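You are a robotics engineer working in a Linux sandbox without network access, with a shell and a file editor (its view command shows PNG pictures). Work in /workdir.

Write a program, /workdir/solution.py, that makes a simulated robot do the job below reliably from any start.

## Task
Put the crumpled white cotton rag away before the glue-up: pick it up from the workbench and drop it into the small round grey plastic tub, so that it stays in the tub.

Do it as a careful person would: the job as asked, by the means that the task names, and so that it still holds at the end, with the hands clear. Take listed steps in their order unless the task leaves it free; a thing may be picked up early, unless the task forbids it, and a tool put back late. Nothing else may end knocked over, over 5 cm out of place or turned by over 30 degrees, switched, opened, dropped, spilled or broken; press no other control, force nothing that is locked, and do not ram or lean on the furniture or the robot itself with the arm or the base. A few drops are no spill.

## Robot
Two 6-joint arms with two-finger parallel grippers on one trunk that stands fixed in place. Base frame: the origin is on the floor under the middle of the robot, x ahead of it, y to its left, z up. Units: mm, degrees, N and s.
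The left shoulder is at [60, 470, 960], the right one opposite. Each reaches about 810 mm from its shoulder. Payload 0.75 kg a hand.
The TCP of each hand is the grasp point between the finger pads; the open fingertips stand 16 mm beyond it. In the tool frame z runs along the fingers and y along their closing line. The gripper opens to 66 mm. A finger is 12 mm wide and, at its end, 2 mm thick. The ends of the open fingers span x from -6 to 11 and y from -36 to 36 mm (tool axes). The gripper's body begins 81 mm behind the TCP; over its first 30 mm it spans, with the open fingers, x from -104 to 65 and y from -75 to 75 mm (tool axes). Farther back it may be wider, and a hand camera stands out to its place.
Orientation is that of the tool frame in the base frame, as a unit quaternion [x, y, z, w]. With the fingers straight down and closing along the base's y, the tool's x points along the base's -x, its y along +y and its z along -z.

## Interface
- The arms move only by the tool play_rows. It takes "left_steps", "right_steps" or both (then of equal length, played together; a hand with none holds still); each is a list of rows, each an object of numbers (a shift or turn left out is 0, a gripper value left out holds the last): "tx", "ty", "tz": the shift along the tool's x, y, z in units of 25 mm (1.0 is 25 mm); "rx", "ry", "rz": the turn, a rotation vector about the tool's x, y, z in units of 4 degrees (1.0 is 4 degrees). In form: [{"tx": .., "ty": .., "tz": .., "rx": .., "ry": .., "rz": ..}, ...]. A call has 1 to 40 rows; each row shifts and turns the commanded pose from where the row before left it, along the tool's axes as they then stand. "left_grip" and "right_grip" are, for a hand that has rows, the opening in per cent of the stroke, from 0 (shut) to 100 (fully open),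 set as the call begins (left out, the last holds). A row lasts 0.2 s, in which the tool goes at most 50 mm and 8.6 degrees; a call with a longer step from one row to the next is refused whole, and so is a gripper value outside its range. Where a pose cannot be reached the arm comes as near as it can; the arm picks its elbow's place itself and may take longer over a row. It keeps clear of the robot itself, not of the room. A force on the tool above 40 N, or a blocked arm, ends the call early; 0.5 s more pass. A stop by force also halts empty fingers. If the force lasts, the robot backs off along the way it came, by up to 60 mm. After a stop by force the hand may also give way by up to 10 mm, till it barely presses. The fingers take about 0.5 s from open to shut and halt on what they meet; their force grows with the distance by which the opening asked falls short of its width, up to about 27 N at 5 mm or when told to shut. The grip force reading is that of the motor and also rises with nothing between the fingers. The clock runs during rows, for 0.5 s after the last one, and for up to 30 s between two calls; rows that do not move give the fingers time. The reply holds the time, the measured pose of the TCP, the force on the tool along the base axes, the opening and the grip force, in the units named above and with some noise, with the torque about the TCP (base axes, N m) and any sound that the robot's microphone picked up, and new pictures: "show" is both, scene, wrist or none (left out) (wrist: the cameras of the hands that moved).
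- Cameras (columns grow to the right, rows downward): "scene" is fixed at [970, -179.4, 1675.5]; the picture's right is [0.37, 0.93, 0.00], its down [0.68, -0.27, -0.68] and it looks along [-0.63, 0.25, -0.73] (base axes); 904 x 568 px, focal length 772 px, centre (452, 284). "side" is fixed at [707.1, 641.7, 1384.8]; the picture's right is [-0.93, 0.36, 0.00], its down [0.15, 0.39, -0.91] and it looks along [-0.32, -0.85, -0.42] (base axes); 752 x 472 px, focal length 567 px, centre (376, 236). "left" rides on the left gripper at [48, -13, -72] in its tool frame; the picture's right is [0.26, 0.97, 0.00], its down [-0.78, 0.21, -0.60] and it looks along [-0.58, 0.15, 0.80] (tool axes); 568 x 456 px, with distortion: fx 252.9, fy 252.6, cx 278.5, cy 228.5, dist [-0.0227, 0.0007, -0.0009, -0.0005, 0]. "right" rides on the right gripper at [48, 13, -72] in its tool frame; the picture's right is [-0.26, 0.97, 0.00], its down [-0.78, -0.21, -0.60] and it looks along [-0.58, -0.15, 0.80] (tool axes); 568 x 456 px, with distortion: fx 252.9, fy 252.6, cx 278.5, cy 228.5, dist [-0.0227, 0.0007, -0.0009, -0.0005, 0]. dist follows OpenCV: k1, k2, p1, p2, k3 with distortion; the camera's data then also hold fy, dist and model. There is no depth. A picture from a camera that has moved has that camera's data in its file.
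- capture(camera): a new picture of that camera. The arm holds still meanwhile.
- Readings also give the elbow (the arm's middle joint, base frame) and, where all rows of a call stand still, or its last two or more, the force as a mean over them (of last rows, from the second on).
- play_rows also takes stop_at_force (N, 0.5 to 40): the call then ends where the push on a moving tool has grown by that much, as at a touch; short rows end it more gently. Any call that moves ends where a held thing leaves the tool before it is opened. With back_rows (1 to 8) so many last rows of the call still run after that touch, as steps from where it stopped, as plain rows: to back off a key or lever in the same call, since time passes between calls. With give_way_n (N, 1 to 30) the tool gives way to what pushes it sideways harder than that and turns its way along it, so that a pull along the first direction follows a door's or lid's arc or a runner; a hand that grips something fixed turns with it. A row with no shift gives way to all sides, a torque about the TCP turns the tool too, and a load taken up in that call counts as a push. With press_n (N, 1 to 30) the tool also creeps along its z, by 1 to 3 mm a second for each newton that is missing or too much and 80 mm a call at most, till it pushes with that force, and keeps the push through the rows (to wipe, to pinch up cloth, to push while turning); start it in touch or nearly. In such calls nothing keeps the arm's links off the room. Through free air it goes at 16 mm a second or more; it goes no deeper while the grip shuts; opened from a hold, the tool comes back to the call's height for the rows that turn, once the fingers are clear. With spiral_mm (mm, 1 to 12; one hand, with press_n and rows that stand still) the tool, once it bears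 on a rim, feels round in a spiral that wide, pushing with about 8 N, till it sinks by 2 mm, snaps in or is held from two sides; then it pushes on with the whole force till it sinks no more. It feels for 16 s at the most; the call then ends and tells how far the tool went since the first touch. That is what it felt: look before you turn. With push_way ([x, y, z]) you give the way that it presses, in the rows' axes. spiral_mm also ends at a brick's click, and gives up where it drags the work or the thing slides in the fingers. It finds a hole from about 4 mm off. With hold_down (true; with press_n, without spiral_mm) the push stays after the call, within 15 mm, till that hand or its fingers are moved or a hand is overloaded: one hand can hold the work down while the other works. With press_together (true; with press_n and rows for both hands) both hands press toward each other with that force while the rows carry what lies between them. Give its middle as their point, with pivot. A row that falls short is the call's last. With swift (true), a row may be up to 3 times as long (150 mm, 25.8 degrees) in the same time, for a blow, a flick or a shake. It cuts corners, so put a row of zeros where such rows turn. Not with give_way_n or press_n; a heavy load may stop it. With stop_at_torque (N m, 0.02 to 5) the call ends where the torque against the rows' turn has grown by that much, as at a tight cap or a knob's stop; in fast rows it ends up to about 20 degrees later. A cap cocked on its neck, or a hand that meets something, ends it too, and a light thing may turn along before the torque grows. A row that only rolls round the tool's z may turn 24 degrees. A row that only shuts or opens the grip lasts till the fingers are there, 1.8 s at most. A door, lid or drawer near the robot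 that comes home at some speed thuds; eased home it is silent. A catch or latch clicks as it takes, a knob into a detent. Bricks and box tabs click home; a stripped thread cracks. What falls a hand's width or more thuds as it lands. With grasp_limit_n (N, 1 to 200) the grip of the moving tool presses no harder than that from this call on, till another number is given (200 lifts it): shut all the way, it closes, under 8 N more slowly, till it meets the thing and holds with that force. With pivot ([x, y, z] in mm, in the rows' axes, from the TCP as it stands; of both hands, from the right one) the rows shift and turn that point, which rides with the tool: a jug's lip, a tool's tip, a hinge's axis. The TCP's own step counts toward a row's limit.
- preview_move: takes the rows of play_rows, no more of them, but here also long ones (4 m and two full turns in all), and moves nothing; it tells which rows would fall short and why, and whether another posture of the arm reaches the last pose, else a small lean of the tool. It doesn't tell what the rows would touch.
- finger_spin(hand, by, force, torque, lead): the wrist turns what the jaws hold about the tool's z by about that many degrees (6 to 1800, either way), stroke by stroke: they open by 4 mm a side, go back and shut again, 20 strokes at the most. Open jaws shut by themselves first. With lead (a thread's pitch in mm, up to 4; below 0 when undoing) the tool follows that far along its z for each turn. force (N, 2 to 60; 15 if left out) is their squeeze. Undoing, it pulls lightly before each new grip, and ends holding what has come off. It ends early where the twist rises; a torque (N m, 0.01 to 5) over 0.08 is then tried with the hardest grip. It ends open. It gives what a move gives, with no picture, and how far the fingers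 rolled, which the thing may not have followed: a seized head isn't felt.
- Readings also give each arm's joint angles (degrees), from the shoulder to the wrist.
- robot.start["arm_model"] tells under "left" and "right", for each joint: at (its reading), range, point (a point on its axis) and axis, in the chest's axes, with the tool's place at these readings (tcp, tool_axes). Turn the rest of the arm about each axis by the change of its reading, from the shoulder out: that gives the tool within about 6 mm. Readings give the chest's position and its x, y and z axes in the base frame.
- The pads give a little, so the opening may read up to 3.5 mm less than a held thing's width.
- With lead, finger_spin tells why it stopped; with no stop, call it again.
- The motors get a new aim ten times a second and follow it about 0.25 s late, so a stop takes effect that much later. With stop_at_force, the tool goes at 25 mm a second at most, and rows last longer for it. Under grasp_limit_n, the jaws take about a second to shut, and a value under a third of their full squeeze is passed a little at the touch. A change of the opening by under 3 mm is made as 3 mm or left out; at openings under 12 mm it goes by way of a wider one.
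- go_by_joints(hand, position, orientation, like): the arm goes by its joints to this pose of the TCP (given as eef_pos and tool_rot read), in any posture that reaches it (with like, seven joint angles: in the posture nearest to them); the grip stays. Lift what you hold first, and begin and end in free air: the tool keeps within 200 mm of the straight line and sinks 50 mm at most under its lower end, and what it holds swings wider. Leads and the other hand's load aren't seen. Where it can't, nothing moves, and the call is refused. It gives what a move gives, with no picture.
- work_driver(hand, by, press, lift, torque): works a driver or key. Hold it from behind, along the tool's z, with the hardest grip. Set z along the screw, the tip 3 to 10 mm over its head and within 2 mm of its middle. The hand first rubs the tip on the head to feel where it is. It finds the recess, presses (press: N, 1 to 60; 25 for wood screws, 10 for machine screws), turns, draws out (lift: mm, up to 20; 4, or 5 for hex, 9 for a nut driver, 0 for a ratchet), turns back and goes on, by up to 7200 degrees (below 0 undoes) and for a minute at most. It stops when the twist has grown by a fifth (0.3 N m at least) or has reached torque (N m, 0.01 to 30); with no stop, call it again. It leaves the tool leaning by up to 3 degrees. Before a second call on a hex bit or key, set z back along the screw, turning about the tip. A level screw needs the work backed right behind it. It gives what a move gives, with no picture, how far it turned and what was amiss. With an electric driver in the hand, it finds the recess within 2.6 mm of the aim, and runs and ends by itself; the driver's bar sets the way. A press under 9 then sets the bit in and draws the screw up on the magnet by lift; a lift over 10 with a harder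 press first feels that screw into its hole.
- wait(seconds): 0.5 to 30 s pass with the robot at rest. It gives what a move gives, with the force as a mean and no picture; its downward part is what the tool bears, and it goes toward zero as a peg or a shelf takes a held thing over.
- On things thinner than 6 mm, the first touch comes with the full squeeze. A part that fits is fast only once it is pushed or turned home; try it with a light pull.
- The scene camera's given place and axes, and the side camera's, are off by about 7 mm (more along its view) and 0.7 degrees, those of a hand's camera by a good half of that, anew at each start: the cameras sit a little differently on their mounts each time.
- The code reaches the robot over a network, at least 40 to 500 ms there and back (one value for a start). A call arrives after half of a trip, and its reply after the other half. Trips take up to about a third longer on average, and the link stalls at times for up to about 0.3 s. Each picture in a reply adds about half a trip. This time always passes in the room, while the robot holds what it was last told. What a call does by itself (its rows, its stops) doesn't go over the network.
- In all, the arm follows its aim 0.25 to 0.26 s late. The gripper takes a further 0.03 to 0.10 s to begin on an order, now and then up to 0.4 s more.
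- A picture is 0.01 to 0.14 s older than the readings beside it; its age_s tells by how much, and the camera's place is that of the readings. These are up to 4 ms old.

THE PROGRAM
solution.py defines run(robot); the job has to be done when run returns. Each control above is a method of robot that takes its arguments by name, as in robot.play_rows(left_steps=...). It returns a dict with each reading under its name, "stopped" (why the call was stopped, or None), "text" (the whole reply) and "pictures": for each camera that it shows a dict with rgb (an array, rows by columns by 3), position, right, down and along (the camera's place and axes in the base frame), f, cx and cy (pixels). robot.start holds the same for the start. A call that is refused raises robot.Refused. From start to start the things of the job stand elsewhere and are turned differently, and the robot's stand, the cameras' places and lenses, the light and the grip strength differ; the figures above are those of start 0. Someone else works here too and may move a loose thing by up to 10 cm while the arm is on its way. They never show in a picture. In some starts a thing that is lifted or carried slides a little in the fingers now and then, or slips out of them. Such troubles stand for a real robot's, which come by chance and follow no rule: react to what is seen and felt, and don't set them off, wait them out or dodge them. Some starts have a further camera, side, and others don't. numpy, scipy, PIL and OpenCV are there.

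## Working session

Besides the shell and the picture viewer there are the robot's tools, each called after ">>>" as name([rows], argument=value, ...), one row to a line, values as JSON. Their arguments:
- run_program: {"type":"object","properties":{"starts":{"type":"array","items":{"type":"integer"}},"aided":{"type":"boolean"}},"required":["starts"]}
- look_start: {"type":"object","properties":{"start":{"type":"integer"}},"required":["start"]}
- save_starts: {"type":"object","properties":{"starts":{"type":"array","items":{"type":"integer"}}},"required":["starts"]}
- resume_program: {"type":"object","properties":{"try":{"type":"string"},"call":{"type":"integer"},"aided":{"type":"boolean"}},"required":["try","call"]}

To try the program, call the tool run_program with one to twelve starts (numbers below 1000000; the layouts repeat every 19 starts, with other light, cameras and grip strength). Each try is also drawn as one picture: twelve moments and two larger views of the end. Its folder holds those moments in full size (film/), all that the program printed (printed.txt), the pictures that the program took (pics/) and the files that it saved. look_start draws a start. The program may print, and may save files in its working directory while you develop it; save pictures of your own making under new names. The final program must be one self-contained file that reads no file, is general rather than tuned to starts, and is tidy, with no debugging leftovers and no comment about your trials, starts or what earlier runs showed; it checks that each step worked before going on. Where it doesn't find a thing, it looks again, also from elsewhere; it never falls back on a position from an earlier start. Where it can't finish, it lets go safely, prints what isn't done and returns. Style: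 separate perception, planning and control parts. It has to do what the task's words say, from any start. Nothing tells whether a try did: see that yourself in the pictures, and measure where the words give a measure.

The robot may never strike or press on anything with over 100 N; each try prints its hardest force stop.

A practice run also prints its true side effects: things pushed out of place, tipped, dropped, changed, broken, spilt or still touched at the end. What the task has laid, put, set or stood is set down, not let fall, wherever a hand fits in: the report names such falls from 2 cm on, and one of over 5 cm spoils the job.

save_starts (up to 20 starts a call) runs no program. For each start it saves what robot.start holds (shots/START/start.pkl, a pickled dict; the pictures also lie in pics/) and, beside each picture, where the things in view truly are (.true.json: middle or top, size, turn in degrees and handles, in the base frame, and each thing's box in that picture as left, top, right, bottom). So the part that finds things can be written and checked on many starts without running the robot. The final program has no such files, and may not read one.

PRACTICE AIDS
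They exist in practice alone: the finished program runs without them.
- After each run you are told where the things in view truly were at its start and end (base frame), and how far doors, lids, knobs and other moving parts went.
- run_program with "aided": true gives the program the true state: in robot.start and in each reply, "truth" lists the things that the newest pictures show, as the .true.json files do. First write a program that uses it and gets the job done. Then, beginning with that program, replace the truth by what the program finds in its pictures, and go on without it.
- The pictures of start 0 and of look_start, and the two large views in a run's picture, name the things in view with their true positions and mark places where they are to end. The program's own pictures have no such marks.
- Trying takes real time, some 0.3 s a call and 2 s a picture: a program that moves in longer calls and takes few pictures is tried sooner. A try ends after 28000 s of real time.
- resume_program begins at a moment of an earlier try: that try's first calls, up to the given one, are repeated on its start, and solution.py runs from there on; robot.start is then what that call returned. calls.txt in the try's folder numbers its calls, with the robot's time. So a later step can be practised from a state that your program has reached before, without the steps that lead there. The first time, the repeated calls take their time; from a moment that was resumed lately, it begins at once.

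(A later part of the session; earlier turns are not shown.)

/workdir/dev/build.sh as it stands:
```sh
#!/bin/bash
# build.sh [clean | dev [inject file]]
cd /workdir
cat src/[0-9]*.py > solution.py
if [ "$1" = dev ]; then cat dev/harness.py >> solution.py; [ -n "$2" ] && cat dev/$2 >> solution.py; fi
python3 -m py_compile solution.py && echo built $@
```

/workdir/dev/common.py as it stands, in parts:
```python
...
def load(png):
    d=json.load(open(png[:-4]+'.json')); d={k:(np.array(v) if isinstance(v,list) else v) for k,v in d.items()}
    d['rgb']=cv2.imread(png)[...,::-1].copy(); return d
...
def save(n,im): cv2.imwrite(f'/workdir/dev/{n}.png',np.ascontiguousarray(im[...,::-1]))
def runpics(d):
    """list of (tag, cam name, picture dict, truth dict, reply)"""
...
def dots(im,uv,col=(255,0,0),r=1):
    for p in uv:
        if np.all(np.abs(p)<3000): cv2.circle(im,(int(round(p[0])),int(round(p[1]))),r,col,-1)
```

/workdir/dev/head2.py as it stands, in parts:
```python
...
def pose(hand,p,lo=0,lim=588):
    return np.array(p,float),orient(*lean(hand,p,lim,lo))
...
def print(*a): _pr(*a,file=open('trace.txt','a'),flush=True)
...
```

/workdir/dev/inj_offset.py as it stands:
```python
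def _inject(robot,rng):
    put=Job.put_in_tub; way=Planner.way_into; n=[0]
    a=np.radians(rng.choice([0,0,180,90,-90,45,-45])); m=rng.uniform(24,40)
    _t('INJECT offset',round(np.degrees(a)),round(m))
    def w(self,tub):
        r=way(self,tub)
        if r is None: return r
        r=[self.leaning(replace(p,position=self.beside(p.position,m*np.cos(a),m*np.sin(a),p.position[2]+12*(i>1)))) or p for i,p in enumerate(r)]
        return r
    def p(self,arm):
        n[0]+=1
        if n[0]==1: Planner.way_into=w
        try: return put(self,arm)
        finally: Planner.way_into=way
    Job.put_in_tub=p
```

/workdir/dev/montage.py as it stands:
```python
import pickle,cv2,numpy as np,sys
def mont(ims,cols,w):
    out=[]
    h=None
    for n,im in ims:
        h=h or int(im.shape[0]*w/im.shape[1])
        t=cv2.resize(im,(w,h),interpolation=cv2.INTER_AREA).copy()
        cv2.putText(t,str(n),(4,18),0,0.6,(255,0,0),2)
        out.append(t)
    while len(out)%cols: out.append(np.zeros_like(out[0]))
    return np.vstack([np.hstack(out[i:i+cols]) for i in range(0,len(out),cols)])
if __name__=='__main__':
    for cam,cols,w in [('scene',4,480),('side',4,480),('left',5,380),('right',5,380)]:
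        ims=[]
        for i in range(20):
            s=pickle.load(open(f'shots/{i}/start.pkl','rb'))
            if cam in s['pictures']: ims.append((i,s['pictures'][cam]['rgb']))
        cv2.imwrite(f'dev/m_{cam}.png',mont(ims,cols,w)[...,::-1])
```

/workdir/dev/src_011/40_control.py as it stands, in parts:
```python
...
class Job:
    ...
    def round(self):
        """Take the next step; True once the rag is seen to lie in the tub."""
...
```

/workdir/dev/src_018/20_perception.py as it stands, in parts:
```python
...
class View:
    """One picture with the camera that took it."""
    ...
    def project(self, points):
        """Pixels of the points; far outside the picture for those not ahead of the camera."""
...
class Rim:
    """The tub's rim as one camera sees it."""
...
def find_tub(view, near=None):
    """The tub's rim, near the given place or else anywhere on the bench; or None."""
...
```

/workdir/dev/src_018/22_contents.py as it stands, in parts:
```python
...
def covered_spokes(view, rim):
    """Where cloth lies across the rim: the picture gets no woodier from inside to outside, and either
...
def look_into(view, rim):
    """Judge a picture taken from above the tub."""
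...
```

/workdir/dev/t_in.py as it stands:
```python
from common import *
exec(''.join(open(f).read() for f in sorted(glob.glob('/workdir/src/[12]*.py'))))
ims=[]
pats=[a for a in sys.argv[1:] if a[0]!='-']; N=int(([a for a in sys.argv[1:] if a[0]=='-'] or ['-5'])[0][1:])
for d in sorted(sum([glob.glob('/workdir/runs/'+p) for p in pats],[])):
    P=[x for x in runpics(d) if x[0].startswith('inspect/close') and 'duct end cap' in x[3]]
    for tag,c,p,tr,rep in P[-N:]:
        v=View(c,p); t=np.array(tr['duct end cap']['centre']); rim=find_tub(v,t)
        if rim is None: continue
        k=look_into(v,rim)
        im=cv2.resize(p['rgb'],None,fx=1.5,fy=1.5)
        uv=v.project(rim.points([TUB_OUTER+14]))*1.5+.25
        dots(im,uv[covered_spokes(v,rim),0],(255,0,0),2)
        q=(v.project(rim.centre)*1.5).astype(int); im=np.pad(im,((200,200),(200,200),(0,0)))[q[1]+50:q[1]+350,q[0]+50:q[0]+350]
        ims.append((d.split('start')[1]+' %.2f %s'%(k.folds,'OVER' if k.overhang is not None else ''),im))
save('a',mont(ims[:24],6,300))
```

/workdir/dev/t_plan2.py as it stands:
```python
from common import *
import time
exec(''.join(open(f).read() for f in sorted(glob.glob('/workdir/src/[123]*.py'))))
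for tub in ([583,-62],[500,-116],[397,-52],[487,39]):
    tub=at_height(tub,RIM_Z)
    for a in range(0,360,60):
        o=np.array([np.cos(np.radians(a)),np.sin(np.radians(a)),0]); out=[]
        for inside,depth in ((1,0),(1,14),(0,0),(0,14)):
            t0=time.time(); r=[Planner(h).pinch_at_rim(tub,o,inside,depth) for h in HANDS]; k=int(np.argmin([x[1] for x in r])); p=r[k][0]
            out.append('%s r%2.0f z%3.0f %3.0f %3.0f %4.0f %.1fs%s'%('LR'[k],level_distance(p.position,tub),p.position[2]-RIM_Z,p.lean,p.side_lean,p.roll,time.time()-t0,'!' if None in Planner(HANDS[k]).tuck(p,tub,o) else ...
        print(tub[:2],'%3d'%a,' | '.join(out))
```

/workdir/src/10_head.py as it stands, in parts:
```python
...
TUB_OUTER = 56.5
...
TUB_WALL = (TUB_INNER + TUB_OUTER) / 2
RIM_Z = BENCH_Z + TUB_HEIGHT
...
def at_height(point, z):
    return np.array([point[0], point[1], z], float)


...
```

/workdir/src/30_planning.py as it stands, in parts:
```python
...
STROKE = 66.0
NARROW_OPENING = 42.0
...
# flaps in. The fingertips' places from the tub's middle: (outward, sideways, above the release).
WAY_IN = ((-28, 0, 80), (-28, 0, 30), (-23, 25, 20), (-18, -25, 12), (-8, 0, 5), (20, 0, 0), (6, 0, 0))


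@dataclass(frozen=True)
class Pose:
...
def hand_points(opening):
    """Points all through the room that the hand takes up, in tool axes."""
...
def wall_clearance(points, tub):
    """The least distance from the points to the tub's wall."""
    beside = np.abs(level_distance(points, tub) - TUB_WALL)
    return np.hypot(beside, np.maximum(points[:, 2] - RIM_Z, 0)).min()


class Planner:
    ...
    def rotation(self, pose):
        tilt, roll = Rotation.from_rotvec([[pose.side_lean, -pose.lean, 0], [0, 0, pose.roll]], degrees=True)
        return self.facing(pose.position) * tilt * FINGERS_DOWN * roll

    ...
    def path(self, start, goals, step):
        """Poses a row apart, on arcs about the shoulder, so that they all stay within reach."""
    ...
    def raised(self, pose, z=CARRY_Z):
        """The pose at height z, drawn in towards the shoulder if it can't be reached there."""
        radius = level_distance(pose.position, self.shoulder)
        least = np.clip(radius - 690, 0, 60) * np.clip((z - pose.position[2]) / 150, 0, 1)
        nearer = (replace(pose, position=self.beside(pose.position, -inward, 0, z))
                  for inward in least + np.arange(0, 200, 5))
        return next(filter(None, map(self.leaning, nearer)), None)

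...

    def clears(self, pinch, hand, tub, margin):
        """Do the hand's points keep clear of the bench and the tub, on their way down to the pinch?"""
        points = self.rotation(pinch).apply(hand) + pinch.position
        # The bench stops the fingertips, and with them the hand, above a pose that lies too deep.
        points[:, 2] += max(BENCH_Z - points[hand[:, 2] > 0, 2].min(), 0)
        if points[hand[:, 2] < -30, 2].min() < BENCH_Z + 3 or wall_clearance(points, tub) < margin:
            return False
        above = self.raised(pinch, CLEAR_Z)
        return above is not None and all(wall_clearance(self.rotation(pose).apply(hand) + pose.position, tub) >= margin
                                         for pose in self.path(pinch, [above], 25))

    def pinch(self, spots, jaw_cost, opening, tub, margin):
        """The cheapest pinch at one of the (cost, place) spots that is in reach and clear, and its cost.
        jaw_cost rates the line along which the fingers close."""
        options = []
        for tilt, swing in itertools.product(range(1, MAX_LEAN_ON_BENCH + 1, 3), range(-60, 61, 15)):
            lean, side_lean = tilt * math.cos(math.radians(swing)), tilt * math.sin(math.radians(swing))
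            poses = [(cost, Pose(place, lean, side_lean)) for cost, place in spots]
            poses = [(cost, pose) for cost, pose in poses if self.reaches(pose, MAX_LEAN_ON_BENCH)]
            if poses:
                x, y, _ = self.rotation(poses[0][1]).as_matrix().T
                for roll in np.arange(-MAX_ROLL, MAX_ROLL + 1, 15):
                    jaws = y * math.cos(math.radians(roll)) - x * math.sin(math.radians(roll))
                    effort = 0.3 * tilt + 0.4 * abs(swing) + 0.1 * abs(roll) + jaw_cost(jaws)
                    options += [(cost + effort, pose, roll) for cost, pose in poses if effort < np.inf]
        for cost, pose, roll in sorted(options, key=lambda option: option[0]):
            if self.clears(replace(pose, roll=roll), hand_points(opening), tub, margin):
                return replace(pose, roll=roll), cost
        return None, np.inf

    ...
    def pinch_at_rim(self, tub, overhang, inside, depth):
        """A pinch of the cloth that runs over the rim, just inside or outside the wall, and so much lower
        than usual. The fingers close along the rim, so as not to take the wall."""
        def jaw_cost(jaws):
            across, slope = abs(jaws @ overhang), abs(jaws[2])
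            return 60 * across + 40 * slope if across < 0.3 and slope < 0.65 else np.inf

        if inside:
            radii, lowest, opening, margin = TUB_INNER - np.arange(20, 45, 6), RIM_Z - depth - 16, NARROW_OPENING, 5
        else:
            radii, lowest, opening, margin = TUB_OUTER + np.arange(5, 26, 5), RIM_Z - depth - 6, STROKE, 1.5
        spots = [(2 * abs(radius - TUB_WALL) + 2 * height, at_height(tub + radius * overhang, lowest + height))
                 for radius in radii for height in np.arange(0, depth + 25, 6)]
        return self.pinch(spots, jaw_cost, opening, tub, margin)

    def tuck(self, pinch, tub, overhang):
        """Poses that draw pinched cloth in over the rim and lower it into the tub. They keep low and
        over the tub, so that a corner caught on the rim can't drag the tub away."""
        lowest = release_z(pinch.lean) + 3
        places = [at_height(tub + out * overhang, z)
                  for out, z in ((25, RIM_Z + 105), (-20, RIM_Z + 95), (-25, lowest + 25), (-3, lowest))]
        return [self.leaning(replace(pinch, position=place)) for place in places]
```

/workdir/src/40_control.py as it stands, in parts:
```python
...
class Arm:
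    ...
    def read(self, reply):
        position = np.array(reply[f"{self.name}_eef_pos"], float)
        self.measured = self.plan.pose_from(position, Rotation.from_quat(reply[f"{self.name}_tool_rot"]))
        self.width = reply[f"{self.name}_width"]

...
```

```bash
cd /workdir; python3 - <<'E'
p='src/30_planning.py'; s=open(p).read()
def rep(a,b):
    global s
    assert s.count(a)==1,a
    s=s.replace(a,b)
i=s.index("        if inside:\n            radii")
s=s[:i]+'''        if inside:
            gaps, lowest, opening, margin = -np.arange(22, 60, 7), RIM_Z - depth - 16, NARROW_OPENING, 5
        else:
            gaps, lowest, opening, margin = np.arange(6, 27, 5), RIM_Z - depth - 6, STROKE, 1.5
        spots = [(2 * abs(gap) + 4 * height, at_height(tub + (TUB_WALL + gap) * overhang, lowest + height))
                 for gap in gaps for height in np.arange(0, depth + 25, 6)]
        return self.pinch(spots, jaw_cost, opening, tub, margin)

    def tuck(self, pinch, tub, overhang):
        """Poses that draw pinched cloth in over the rim and lower it into the tub. They keep low and
        over the tub, so that a corner caught on the rim can't drag the tub away."""
        def clear_of_wall(place):
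            poses = filter(None, (self.raised(replace(pinch, position=place), z) for z in place[2] + np.arange(0, 99, 3)))
            return next((pose for pose in poses if wall_clearance(self.hand_at(pose, NARROW_OPENING), tub) > 12), None)

        return [clear_of_wall(at_height(tub + out * overhang, RIM_Z + up)) for out, up in TUCK]
'''
rep('''(20, 0, 0), (6, 0, 0))
''','''(20, 0, 0), (6, 0, 0))
# The TCP's places while it tucks cloth in: (from the tub's middle towards that cloth, above the rim).
TUCK = ((25, 105), (-20, 95), (-25, 40), (-3, 12))
''')
rep('''    def clears(self, pinch, hand, tub, margin):
        """Do the hand's points keep clear of the bench and the tub, on their way down to the pinch?"""
        points = self.rotation(pinch).apply(hand) + pinch.position
''','''    def hand_at(self, pose, opening):
        return self.rotation(pose).apply(hand_points(opening)) + pose.position

    def clears(self, pinch, opening, tub, margin):
        """Does the hand keep clear of the bench and the tub, on its way down to the pinch?"""
        points, along = self.hand_at(pinch, opening), hand_points(opening)[:, 2]
''')
s=s.replace("points[hand[:, 2] > 0, 2]","points[along > 0, 2]").replace("points[hand[:, 2] < -30, 2]","points[along < -30, 2]")
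rep("wall_clearance(self.rotation(pose).apply(hand) + pose.position, tub)","wall_clearance(self.hand_at(pose, opening), tub)")
rep("roll=roll), hand_points(opening), tub, margin)","roll=roll), opening, tub, margin)")
open(p,'w').write(s)
E
cd dev; sed -i "s/'!' if None in Planner(HANDS\[k\]).tuck(p,tub,o) else ' '/'!' if None in Planner(HANDS[k]).tuck(p,tub,o) else ' T%2.0f'%(Planner(HANDS[k]).tuck(p,tub,o)[-1].position[2]-RIM_Z)/" t_plan2.py; python3 t_plan2.py
```

```text
[583. -62.]   0 R r19 z-10  40 -23 -150 0.1s T12 | R r19 z-12  40 -23 -150 0.3s T12 | R r61 z 12  49   0 -150 0.1s T18 | R r76 z  4  52   0 -150 0.1s T21
[583. -62.]  60 R r12 z-16  39  10  165 0.1s T12 | R r19 z-12  42  11  165 0.3s T12 | R r61 z 18  53  14  -15 0.1s T24 | R r61 z 16  53  14    0 0.1s T30
[583. -62.] 120 L r26 z  8  53 -14 -165 0.2s T15 | L r26 z  6  50 -13 -165 0.4s T18 | L r76 z -6  39 -10   15 0.1s T30 | L r76 z-20  39 -10   15 0.1s T30
[583. -62.] 180 R r33 z  8  30  -8 -150 0.5s T12 | R r19 z  0  33  -9 -150 0.8s T12 | R r71 z -6  22   0   45 0.1s T21 | R r71 z-20  19   0   45 0.1s T21
[583. -62.] 240 R r 5 z-10  33   9  165 0.4s T12 | R r12 z -6  33   9  165 0.8s T12 | R r71 z -6  19   0  -30 0.1s T18 | R r71 z-20  16   0  -30 0.1s T18
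[583. -62.] 300 R r12 z  2  36 -10  105 0.2s T18 | R r19 z  6  36 -10   90 0.3s T21 | R r71 z -6  34   0  -90 0.0s T12 | R r71 z-20  34   0  -90 0.0s T12
[ 500. -116.]   0 R r26 z-16  13   0   45 0.1s T12 | R r19 z-30  10  -3   45 0.1s T12 | R r61 z -6  24 -14 -150 0.0s T12 | R r81 z-20  24   6 -150 0.3s T12
[ 500. -116.]  60 R r26 z-16  15   4  -15 0.1s T12 | R r26 z-30  14   8  -15 0.1s T12 | R r81 z -6  30   8  -15 0.1s T12 | L r76 z-20  46   0   60 0.4s T39
[ 500. -116.] 120 R r19 z-16  10   3  -75 0.3s T12 | R r19 z-30   7  11  -75 0.4s T12 | L r71 z -6  34   0    0 0.1s T24 | L r71 z-20  34   0   15 0.1s T33
[ 500. -116.] 180 R r19 z-16   4   0 -135 0.1s T12 | R r12 z-30   4   0 -150 0.3s T12 | R r71 z -6   1   0   45 0.1s T12 | R r71 z-20   1   0   45 0.1s T12
[ 500. -116.] 240 R r19 z-16   4   0  150 0.2s T12 | R r12 z-30   4   0  165 0.3s T12 | R r71 z -6   1   0  -30 0.1s T12 | R r71 z-20   1   0  -30 0.1s T12
[ 500. -116.] 300 R r19 z-16   7   0  105 0.1s T12 | R r12 z-30   7  -2  105 0.3s T12 | R r71 z -6   7   0  -90 0.1s T12 | R r71 z-20   4   0  -90 0.1s T12
[397. -52.]   0 R r19 z-16   4   0   45 0.1s T12 | R r12 z-30   1   0   45 0.5s T12 | R r71 z -6  13   0 -135 0.1s T12 | R r76 z-20  13   3 -135 0.3s T12
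[397. -52.]  60 R r26 z-16  10   0  -15 0.4s T12 | R r26 z-30  16   0  -15 0.9s T12 | R r66 z -6  34   0  165 0.1s T12 | L r71 z-20  16   0   75 0.3s T12
[397. -52.] 120 R r19 z-16   1   0  -60 0.4s T12 | R r12 z-30   1   0  -60 0.9s T12 | L r71 z -6   4   0    0 0.1s T12 | L r71 z-20   4   0    0 0.2s T12
[397. -52.] 180 R r19 z-16   1   0 -120 0.4s T12 | R r12 z-30   1   0 -120 1.0s T12 | R r71 z -6   1   0   60 0.1s T12 | R r71 z-20   1   0   60 0.1s T12
[397. -52.] 240 R r19 z-16   1   0  165 0.2s T12 | R r12 z-30   1   0  165 0.6s T12 | R r61 z -6  13   0    0 0.1s T12 | R r71 z-20   1   0  -15 0.2s T12
[397. -52.] 300 R r19 z-16   1   0  105 0.1s T12 | R r12 z-30   1   0  105 0.3s T12 | R r71 z -6   1   0  -75 0.2s T12 | R r71 z-20   1   0  -75 0.3s T12
[487.  39.]   0 L r26 z-10  24   6  -45 0.2s T12 | L r19 z-30  22  22  135 0.5s T12 | L r66 z -6  43   0  135 0.1s T18 | L r66 z -8  43   0  135 0.3s T18
[487.  39.]  60 R r12 z-16  39  10  165 0.3s T12 | R r19 z-12  42  11  165 0.9s T12 | L r71 z -6  16   0   75 0.1s T12 | L r71 z-20  16   0   75 0.2s T12
[487.  39.] 120 L r12 z-16  16   0 -165 0.3s T12 | L r 2 z-30  18  -5 -165 0.7s T12 | L r71 z -6   1   0   15 0.1s T12 | L r71 z-20   1   0   15 0.1s T12
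[487.  39.] 180 L r12 z-16  15   4  135 0.6s T12 | L r 2 z-24  18  18  135 1.4s T12 | L r71 z -6   7   0  -45 0.1s T12 | L r71 z-20   7   0  -45 0.1s T12
[487.  39.] 240 L r12 z-16  19 -11 -105 0.5s T12 | L r19 z-18  19 -11   90 1.2s T12 | R r71 z -6  16   0  -15 0.1s T15 | R r71 z-20  16   0  -15 0.2s T15
[487.  39.] 300 L r26 z-16  25   0   15 0.3s T12 | L r19 z-30  24  -6 -165 0.5s T12 | R r71 z -6  31   0  -75 0.2s T18 | R r71 z-20  28   0  -75 0.4s T18
```

```bash
cd /workdir; sed -i 's/m=rng.uniform(24,40)/m=rng.uniform(36,48)/; s/rng.choice(\[0,0,180,90,-90,45,-45\])/rng.choice([0,0,180,90,-90,45,-45,135,-135])/' dev/inj_offset.py; dev/build.sh dev inj_offset.py
```

```text
built dev inj_offset.py
```

>>> run_program(starts=[139,143,144,145,146,147,148,149,150,151,152,153], aided=true)

```text
start 139: the program ran to its end; ended at 174 s after 87 calls; force stops 0; side effects: none; picture: runs/019_start139/film.png
truly, at the start (base frame, mm): cotton rag middle [684.0, 67.0, 910.0], its own corners [[767.0, 48.0, 901.0], [660.0, 6.0, 901.0], [625.0, 13.0, 903.0], [651.0, 103.0, 901.0]], 44% lying open; duct end cap middle [583.0, -62.0, 933.0], turned -98.0 degrees
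truly, at the end (base frame, mm): cotton rag middle [584.0, -66.0, 919.0], its own corners [[597.0, -42.0, 930.0], [579.0, -63.0, 906.0], [564.0, -96.0, 905.0], [565.0, -53.0, 906.0]], 28% lying open; duct end cap middle [585.0, -60.0, 933.0], turned -99.0 degrees
Setback: the fingers came up empty.
The rag lies in the tub.

start 143: the program ran to its end; ended at 65 s after 31 calls; force stops 0; side effects: none; picture: runs/019_start143/film.png
truly, at the start (base frame, mm): cotton rag middle [734.0, 167.0, 910.0], its own corners [[817.0, 148.0, 901.0], [710.0, 106.0, 901.0], [675.0, 113.0, 903.0], [701.0, 203.0, 901.0]], 44% lying open; duct end cap middle [531.0, -47.0, 933.0], turned 157.0 degrees
truly, at the end (base frame, mm): cotton rag middle [501.0, -27.0, 927.0], its own corners [[536.0, -12.0, 905.0], [462.0, -20.0, 941.0], [456.0, -35.0, 981.0], [525.0, -91.0, 941.0]], 30% lying open; duct end cap middle [511.0, -40.0, 933.0], turned 160.0 degrees
The rag lies in the tub.

start 144: the program ran to its end; ended at 102 s after 54 calls; force stops 0; side effects: none; picture: runs/019_start144/film.png
truly, at the start (base frame, mm): cotton rag middle [684.0, 217.0, 910.0], its own corners [[767.0, 198.0, 901.0], [660.0, 156.0, 901.0], [625.0, 163.0, 903.0], [651.0, 253.0, 901.0]], 44% lying open; duct end cap middle [463.0, -32.0, 933.0], turned -91.0 degrees; tape measure middle [600.0, -200.0, 933.0], turned -140.0 degrees
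truly, at the end (base frame, mm): cotton rag middle [474.0, -24.0, 924.0], its own corners [[503.0, 2.0, 949.0], [503.0, -59.0, 961.0], [440.0, -20.0, 907.0], [428.0, -6.0, 905.0]], 26% lying open; duct end cap middle [467.0, -23.0, 933.0], turned -76.0 degrees; tape measure middle [600.0, -200.0, 933.0], turned -140.0 degrees
The rag lies in the tub.

start 145: the program ran to its end; ended at 145 s after 80 calls; force stops 0; side effects: none; picture: runs/019_start145/film.png
truly, at the start (base frame, mm): cotton rag middle [684.0, 117.0, 910.0], its own corners [[767.0, 98.0, 901.0], [660.0, 56.0, 901.0], [625.0, 63.0, 903.0], [651.0, 153.0, 901.0]], 44% lying open; duct end cap middle [468.0, -50.0, 933.0], turned 87.0 degrees; tape measure middle [600.0, -300.0, 933.0], turned -140.0 degrees
truly, at the end (base frame, mm): cotton rag middle [481.0, -60.0, 919.0], its own corners [[502.0, -99.0, 915.0], [496.0, -100.0, 929.0], [491.0, -107.0, 917.0], [439.0, -41.0, 906.0]], 22% lying open; duct end cap middle [471.0, -58.0, 933.0], turned 88.0 degrees; tape measure middle [600.0, -300.0, 933.0], turned -140.0 degrees
The rag lies in the tub.

start 146: the program ran to its end; ended at 64 s after 31 calls; force stops 0; side effects: none; picture: runs/019_start146/film.png
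truly, at the start (base frame, mm): cotton rag middle [734.0, 167.0, 910.0], its own corners [[817.0, 148.0, 901.0], [710.0, 105.0, 901.0], [675.0, 112.0, 903.0], [701.0, 203.0, 901.0]], 44% lying open; duct end cap middle [501.0, -116.0, 933.0], turned -178.0 degrees
truly, at the end (base frame, mm): cotton rag middle [518.0, -124.0, 928.0], its own corners [[523.0, -156.0, 941.0], [521.0, -164.0, 925.0], [493.0, -168.0, 919.0], [523.0, -102.0, 905.0]], 20% lying open; duct end cap middle [501.0, -116.0, 933.0], turned -178.0 degrees
The rag lies in the tub.

start 147: the program ran to its end; ended at 230 s after 117 calls; force stops 0; side effects: none; picture: runs/019_start147/film.png
truly, at the start (base frame, mm): cotton rag middle [684.0, 167.0, 910.0], its own corners [[767.0, 148.0, 901.0], [660.0, 105.0, 901.0], [625.0, 112.0, 903.0], [651.0, 203.0, 901.0]], 44% lying open; duct end cap middle [397.0, -52.0, 933.0], turned -160.0 degrees; tape measure middle [600.0, -250.0, 933.0], turned -140.0 degrees
truly, at the end (base frame, mm): cotton rag middle [403.0, -52.0, 922.0], its own corners [[393.0, -11.0, 943.0], [434.0, -56.0, 906.0], [387.0, -59.0, 911.0], [384.0, -58.0, 906.0]], 26% lying open; duct end cap middle [397.0, -53.0, 933.0], turned -160.0 degrees; tape measure middle [600.0, -250.0, 933.0], turned -140.0 degrees
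The rag lies in the tub.

start 148: the program ran to its end; ended at 75 s after 34 calls; force stops 0; side effects: none; picture: runs/019_start148/film.png
truly, at the start (base frame, mm): cotton rag middle [684.0, 167.0, 910.0], its own corners [[767.0, 148.0, 901.0], [660.0, 106.0, 901.0], [625.0, 113.0, 903.0], [651.0, 203.0, 901.0]], 44% lying open; duct end cap middle [446.0, -104.0, 933.0], turned 50.0 degrees; tape measure middle [600.0, -250.0, 933.0], turned -140.0 degrees
truly, at the end (base frame, mm): cotton rag middle [475.0, -131.0, 942.0], its own corners [[497.0, -155.0, 905.0], [430.0, -152.0, 912.0], [417.0, -126.0, 910.0], [480.0, -93.0, 923.0]], 26% lying open; duct end cap middle [449.0, -105.0, 933.0], turned 51.0 degrees; tape measure middle [600.0, -250.0, 933.0], turned -140.0 degrees
The rag lies in the tub.

start 149: the program ran to its end; ended at 109 s after 50 calls; force stops 0; side effects: none; picture: runs/019_start149/film.png
truly, at the start (base frame, mm): cotton rag middle [684.0, 67.0, 910.0], its own corners [[767.0, 48.0, 901.0], [660.0, 6.0, 901.0], [625.0, 13.0, 903.0], [651.0, 103.0, 901.0]], 44% lying open; duct end cap middle [408.0, -145.0, 933.0], turned 39.0 degrees
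truly, at the end (base frame, mm): cotton rag middle [379.0, -145.0, 927.0], its own corners [[379.0, -164.0, 911.0], [348.0, -161.0, 905.0], [359.0, -186.0, 947.0], [349.0, -108.0, 927.0]], 23% lying open; duct end cap middle [386.0, -141.0, 933.0], turned 42.0 degrees
The rag lies in the tub.

start 150: the program ran to its end; ended at 110 s after 51 calls; force stops 0; side effects: none; picture: runs/019_start150/film.png
truly, at the start (base frame, mm): cotton rag middle [684.0, 217.0, 910.0], its own corners [[767.0, 198.0, 901.0], [660.0, 156.0, 901.0], [625.0, 163.0, 903.0], [651.0, 253.0, 901.0]], 44% lying open; duct end cap middle [539.0, -76.0, 933.0], turned 85.0 degrees; tape measure middle [600.0, -200.0, 933.0], turned -140.0 degrees
truly, at the end (base frame, mm): cotton rag middle [566.0, -71.0, 937.0], its own corners [[603.0, -112.0, 926.0], [584.0, -61.0, 908.0], [531.0, -100.0, 906.0], [554.0, -22.0, 924.0]], 30% lying open; duct end cap middle [555.0, -75.0, 933.0], turned 91.0 degrees; tape measure middle [600.0, -200.0, 933.0], turned -140.0 degrees
The rag lies in the tub.

start 151: the program ran to its end; ended at 150 s after 69 calls; force stops 0; side effects: none; picture: runs/019_start151/film.png
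truly, at the start (base frame, mm): cotton rag middle [684.0, 117.0, 910.0], its own corners [[767.0, 98.0, 901.0], [660.0, 55.0, 901.0], [625.0, 62.0, 903.0], [651.0, 153.0, 901.0]], 44% lying open; duct end cap middle [487.0, 39.0, 933.0], turned 38.0 degrees; tape measure middle [600.0, -300.0, 933.0], turned -140.0 degrees
truly, at the end (base frame, mm): cotton rag middle [483.0, 31.0, 926.0], its own corners [[524.0, 28.0, 905.0], [515.0, -19.0, 914.0], [452.0, 59.0, 955.0], [446.0, 57.0, 973.0]], 26% lying open; duct end cap middle [495.0, 29.0, 933.0], turned 36.0 degrees; tape measure middle [600.0, -300.0, 933.0], turned -140.0 degrees
The rag lies in the tub.

start 152: the program ran to its end; ended at 104 s after 49 calls; force stops 0; side effects: none; picture: runs/019_start152/film.png
truly, at the start (base frame, mm): cotton rag middle [684.0, 117.0, 910.0], its own corners [[767.0, 98.0, 901.0], [660.0, 56.0, 901.0], [625.0, 63.0, 903.0], [651.0, 153.0, 901.0]], 44% lying open; duct end cap middle [464.0, -127.0, 933.0], turned 42.0 degrees; tape measure middle [600.0, -300.0, 933.0], turned -140.0 degrees
truly, at the end (base frame, mm): cotton rag middle [466.0, -143.0, 925.0], its own corners [[440.0, -152.0, 905.0], [444.0, -176.0, 931.0], [452.0, -169.0, 912.0], [449.0, -121.0, 905.0]], 19% lying open; duct end cap middle [464.0, -127.0, 933.0], turned 43.0 degrees; tape measure middle [600.0, -300.0, 933.0], turned -140.0 degrees
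The rag lies in the tub.

start 153: the program ran to its end; ended at 59 s after 31 calls; force stops 0; side effects: none; picture: runs/019_start153/film.png
truly, at the start (base frame, mm): cotton rag middle [734.0, 167.0, 910.0], its own corners [[817.0, 148.0, 901.0], [710.0, 106.0, 901.0], [675.0, 113.0, 903.0], [701.0, 203.0, 901.0]], 44% lying open; duct end cap middle [513.0, -15.0, 933.0], turned -80.0 degrees
truly, at the end (base frame, mm): cotton rag middle [538.0, 26.0, 935.0], its own corners [[575.0, 14.0, 905.0], [524.0, 43.0, 906.0], [479.0, 15.0, 910.0], [529.0, 64.0, 970.0]], 20% lying open; duct end cap middle [529.0, 7.0, 933.0], turned -82.0 degrees
The rag lies in the tub.
```

```bash
cd /workdir/dev; cat > sumry.py <<'E'
from common import *
import re
for d in sorted(sum([glob.glob('/workdir/runs/'+p) for p in sys.argv[1:]],[])):
    T=open(d+'/trace.txt').read().split('\n')
    F=max([np.linalg.norm([float(x) for x in re.search(r'F \[(.*?)\]',l).group(1).split()]) for l in T if ' F [' in l])
    def fmt(l):
        m=re.search(r'rag \[(.*?)\] top (\S+) tub \[(.*?)\] corners (.*)',l)
        if not m: return ''
        r=np.array(eval(m.group(1))); t=np.array(eval(m.group(3)))
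        return f"tub {t.astype(int)} d {np.hypot(*(r[:2]-t)):.0f} z {r[2]:.0f} top {m.group(2)} far corner {max(eval(m.group(4)))}"
    print(d.split('/')[-1],'F %.0f'%F,[l for l in T if l.startswith('INJ')])
    last=''
    for l in T:
        if ' cap ' in l: last=l
        if 'look_into' in l:
            f=float(re.search(r'folds=np.float64\((.*?)\)',l).group(1)); o=re.search(r'array\(\[(.*?)\]',l)
            print('     ',fmt(last),'folds %.2f'%f,'OVER %d'%np.degrees(np.arctan2(*eval(o.group(1))[1::-1])) if o else '')
        if 'tuck_in/pinch/grip' in l:
            m=re.search(r'cmd \[(.*?)\].*ang (\[.*?\]).* w (\S+)',l); c=np.array([float(x) for x in m.group(1).split()]); t=re.search(r'tub \[(.*?)\]',last)
            print('         pinch',l[0],'r %.0f z %.0f'%(np.hypot(*(c[:2]-eval(t.group(1)))) if t else -1,c[2]-965),m.group(2),'w',m.group(3))
        if l.startswith('!!'): print('        ',l[:90])
E
python3 sumry.py '019*'; python3 t_in.py '019*' -2
```

```text
019_start139 F 38 ['INJECT offset 45 42']
      tub [584 -60] d 49 z 943 top 975.0 far corner (56, 906) folds 0.10 OVER -10
         pinch r r 77 z 12 [50, -29, 30] w 1.5
      tub [583 -60] d 17 z 948 top 983.0 far corner (88, 973) folds 0.23 OVER -164
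         pinch r r 8 z -4 [36, -10, -165] w 0.0
         !! SETBACK the fingers came up empty
      tub [583 -60] d 15 z 943 top 979.0 far corner (82, 952) folds 0.25 OVER -175
         pinch r r 69 z -6 [22, 0, 30] w 1.9
      tub [585 -60] d 6 z 919 top 949.0 far corner (42, 905) folds 0.21 
019_start143 F 30 ['INJECT offset 180 37']
      tub [511 -40] d 16 z 927 top 981.0 far corner (55, 981) folds 0.23 
019_start144 F 29 ['INJECT offset -45 39']
      tub [463 -32] d 47 z 944 top 997.0 far corner (87, 901) folds 0.03 OVER -109
         pinch r r 52 z 7 [13, 3, -15] w 3.1
      tub [467 -23] d 7 z 924 top 961.0 far corner (51, 961) folds 0.28 
019_start145 F 31 ['INJECT offset 180 48']
      tub [477 -60] d 91 z 918 top 958.0 far corner (126, 901) folds 0.00 
      tub [471 -58] d 10 z 919 top 957.0 far corner (53, 917) folds 0.24 
019_start146 F 36 ['INJECT offset 45 38']
      tub [ 501 -116] d 19 z 928 top 977.0 far corner (53, 919) folds 0.28 
019_start147 F 31 ['INJECT offset 180 47']
      tub [397 -53] d 82 z 924 top 971.0 far corner (133, 888) folds 0.00 
      tub [397 -53] d 9 z 935 top 969.0 far corner (83, 946) folds 0.30 OVER 175
         pinch r r 12 z -16 [1, 0, -120] w 1.5
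      tub [397 -53] d 26 z 939 top 987.0 far corner (89, 963) folds 0.17 OVER 15
         pinch r r 33 z -16 [18, -5, 30] w 3.0
      tub [397 -53] d 6 z 922 top 957.0 far corner (42, 943) folds 0.29 
019_start148 F 27 ['INJECT offset 0 37']
      tub [ 449 -105] d 37 z 942 top 978.0 far corner (69, 905) folds 0.12 
019_start149 F 32 ['INJECT offset -135 40']
      tub [ 386 -141] d 31 z 949 top 984.0 far corner (82, 949) folds 0.18 OVER 175
         pinch r r 13 z -16 [1, 0, -120] w 4.0
      tub [ 386 -141] d 8 z 927 top 974.0 far corner (52, 947) folds 0.25 
019_start150 F 30 ['INJECT offset 45 44']
      tub [555 -75] d 35 z 943 top 978.0 far corner (71, 913) folds 0.19 OVER 0
         pinch r r 15 z -16 [29, -17, -150] w 1.9
      tub [555 -75] d 12 z 937 top 977.0 far corner (61, 926) folds 0.24 
019_start151 F 34 ['INJECT offset 45 42']
      tub [498  42] d 43 z 940 top 981.0 far corner (93, 903) folds 0.10 OVER 40
         pinch l r 66 z -6 [25, 0, 105] w 2.1
      tub [497  28] d 27 z 965 top 1008.0 far corner (85, 968) folds 0.17 OVER -175
         pinch l r 16 z -16 [18, 5, 135] w 3.3
      tub [495  29] d 12 z 926 top 973.0 far corner (56, 973) folds 0.19 
019_start152 F 28 ['INJECT offset -135 36']
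      tub [ 464 -127] d 24 z 939 top 969.0 far corner (85, 950) folds 0.14 OVER 155
         pinch r r 75 z -6 [1, 0, 75] w 1.0
      tub [ 464 -127] d 16 z 925 top 967.0 far corner (53, 931) folds 0.26 
019_start153 F 30 ['INJECT offset 90 45']
      tub [529   7] d 21 z 935 top 970.0 far corner (57, 970) folds 0.19 
```

View /workdir/dev/a.png

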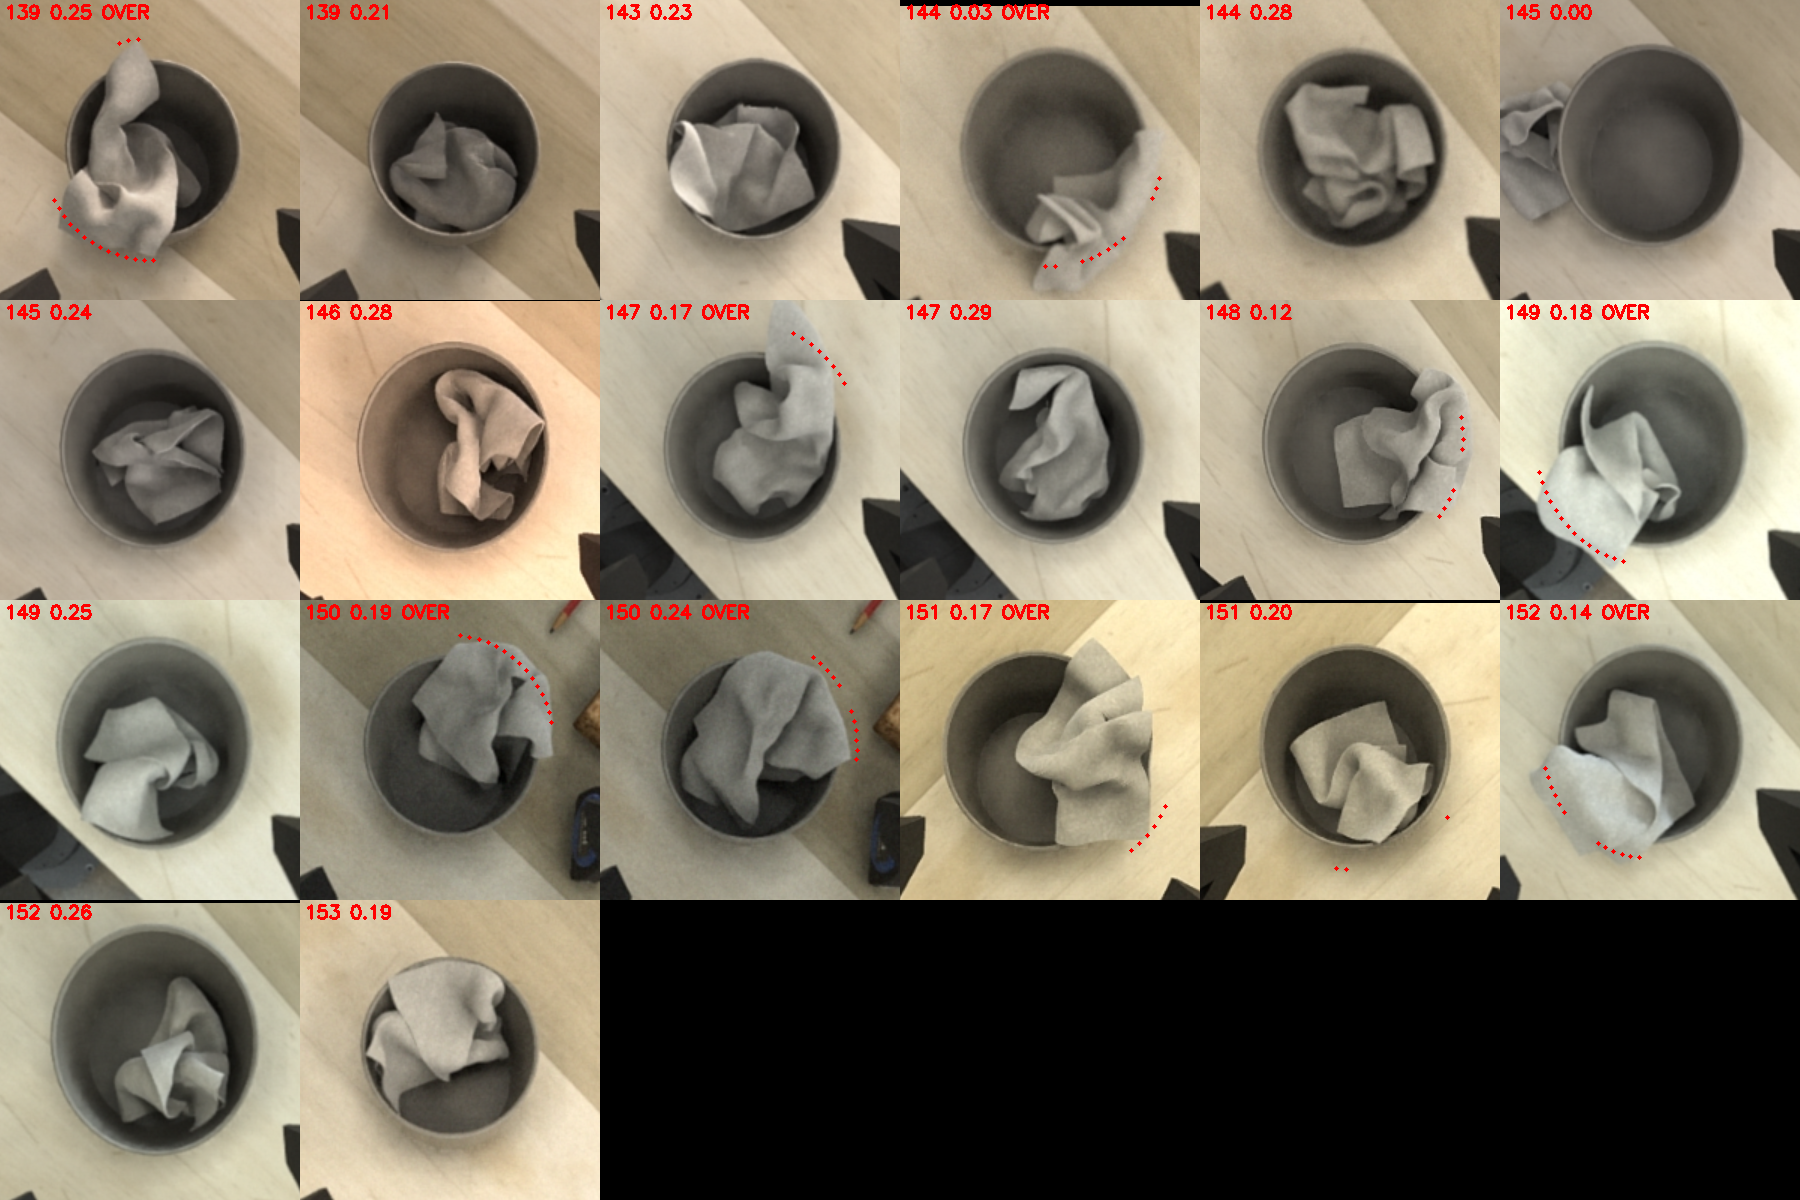

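```bash
cd /workdir/dev; cat mk_set.py t_set2.py t_feat4.py | head -120; grep -n "find_tub\|look_into" ../runs/019_start150/trace.txt | tail -6
```

```text
from common import *
exec(''.join(open(f).read() for f in sorted(glob.glob('/workdir/src/[12]*.py'))))
S=[]
for d in sorted(glob.glob('/workdir/runs/*')):
    if not os.path.exists(d+'/log.pkl'): continue
    try: P=runpics(d)
    except Exception as e: print(d,'skip',repr(e)); continue
    last=None
    for tag,c,p,tr,rep in P:
        if not(tag=='top' or tag.startswith('inspect/close')) or 'duct end cap' not in tr or c not in HANDS: continue
        t=np.array(tr['duct end cap']['centre']); r=tr['cotton rag']
        key=tuple(np.round(np.array(r['centre'])/4))
        if key==last: continue
        last=key
        S.append(dict(run=d.split('/')[-1],cam=c,pic=p,tub=t,rag=r))
pickle.dump(S,open('set_in.pkl','wb')); print(len(S))
from common import *
exec(''.join(open(f).read() for f in sorted(glob.glob('/workdir/src/[12]*.py'))))
S=pickle.load(open('set_in.pkl','rb')); RM=pickle.load(open('rims.pkl','rb'))
lab={**{i:'EMPTY' for i in (49,52,54,56,58,60,62,64)},**{i:'DRAPE' for i in (0,1,2,3,6,39,42,46,55,63,66)},**{i:'flap' for i in (7,9,10,11,13,14,33,34,35,36,37,38,51)}}
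out={}
for i,s in enumerate(S):
    v=View(s['cam'],s['pic']); rim=Rim(*RM[i]); c=look_into(v,rim)
    out.setdefault(lab.get(i,'in'),[]).append("%d/%.2f"%(round(7*ndimage.uniform_filter1d(covered_spokes(v,rim).astype(float),7,mode='wrap').max()),c.folds))
for k,o in out.items(): print(k,*o)
from common import *
from scipy import ndimage
F,lab=pickle.load(open('feat.pkl','rb'))
def run(c,n=7): return round(ndimage.uniform_filter1d(c.astype(float),n,mode='wrap').max()*n)
R={
'a':lambda f:(f['wh']>0.4)&(f['dW']<0.05)&(((f['line']<0.04)&(f['dL']<0.45))|((f['deep']>0.65)&(f['wh']>0.8)&(f['to']<-0.04))),
'b':lambda f:(f['wh']>0.4)&(f['dW']<0.06)&(f['dL']<0.5)&((f['line']<0.04)|((f['deep']>0.65)&(f['to']<-0.05))),
'c':lambda f:(f['wh']>0.4)&(f['dW']<0.06)&(f['dL']<0.5)&((f['line']<0.04)|((f['deep']>0.7)&(f['to']<-0.07))),
'd':lambda f:(f['wh']>0.4)&(f['dL']<0.5)&((f['line']<0.04)|((f['deep']>0.7)&(f['to']<-0.07))),
}
for k,r in R.items():
    print(k)
    for L in ('DRAPE','flap','in','EMPTY'): print('   ',L,' '.join(f"{run(r(f))}" for i,f in enumerate(F) if lab.get(i,'in')==L))
50:       find_tub scene -> [559. -65. 965.] tilt [-0.  0.] seen 0.78
52:       find_tub side -> [565. -73. 965.] tilt [-0.   0.1] seen 0.68
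54:       find_tub left -> None
67:       find_tub scene -> [559. -65. 965.] tilt [-0.1  0. ] seen 0.82
71:       find_tub right -> [561. -81. 959.] tilt [-3.  -2.2] seen 0.83
72:       look_into right -> Contents(folds=np.float64(0.23818770226537217), overhang=None)
```

```bash
cd /workdir/dev; cp set_in.pkl set_in_old.pkl; cat > mk_set2.py <<'E'
from common import *
exec(''.join(open(f).read() for f in sorted(glob.glob('/workdir/src/[12]*.py'))))
S=pickle.load(open('set_in_old.pkl','rb')); RM=pickle.load(open('rims.pkl','rb'))
lab={**{i:'EMPTY' for i in (49,52,54,56,58,60,62,64)},**{i:'DRAPE' for i in (0,1,2,3,6,39,42,46,55,63,66)},**{i:'flap' for i in (7,9,10,11,13,14,33,34,35,36,37,38,51)}}
for i,s in enumerate(S): s['rim']=RM[i]; s['lab']=lab.get(i,'in')
print(sorted({s['run'] for s in S})[-4:])
have={s['run'] for s in S}
if os.path.exists('set2.pkl'): S=pickle.load(open('set2.pkl','rb')); have={s['run'] for s in S}
n0=len(S)
for d in sorted(glob.glob('/workdir/runs/*')):
    if d.split('/')[-1] in have or d.split('/')[-1]<'016' or not os.path.exists(d+'/log.pkl'): continue
    last=None
    for tag,c,p,tr,rep in runpics(d):
        if not tag.startswith('inspect/close') or 'duct end cap' not in tr: continue
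        t=np.array(tr['duct end cap']['centre']); r=tr['cotton rag']; key=tuple(np.round(np.array(r['centre'])/4))
        if key==last: continue
        last=key; rim=find_tub(View(c,p),t+[5,-3,0])
        if rim: S.append(dict(run=d.split('/')[-1],cam=c,pic=p,tub=t,rag=r,rim=(rim.centre,rim.tilt),lab='?'))
pickle.dump(S,open('set2.pkl','wb')); print(n0,len(S))
E
python3 mk_set2.py; cat > v_set2.py <<'E'
from common import *
exec(''.join(open(f).read() for f in sorted(glob.glob('/workdir/src/[12]*.py'))))
S=pickle.load(open('set2.pkl','rb')); ims=[]
idx=eval(sys.argv[1]); W=int(sys.argv[2]) if len(sys.argv)>2 else 225
for i in idx:
    if i>=len(S): break
    s=S[i]; v=View(s['cam'],s['pic']); rim=Rim(*s['rim'][:2]); k=look_into(v,rim)
    im=cv2.resize(s['pic']['rgb'],None,fx=1.5,fy=1.5); uv=v.project(rim.points([TUB_OUTER+20]))*1.5+.25
    dots(im,uv[covered_spokes(v,rim),0],(255,0,0),2)
    q=(v.project(rim.centre)*1.5).astype(int); im=np.pad(im,((200,200),(200,200),(0,0)))[q[1]+50:q[1]+350,q[0]+50:q[0]+350]
    ims.append(('%d %.2f %s'%(i,k.folds,'OVER' if k.overhang is not None else ''),im))
save('a',mont(ims,1800//W,W))
E
python3 v_set2.py 'range(68,124)'
```

```text
['015_start50', '015_start51', '015_start52', '015_start53']
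68 116
```

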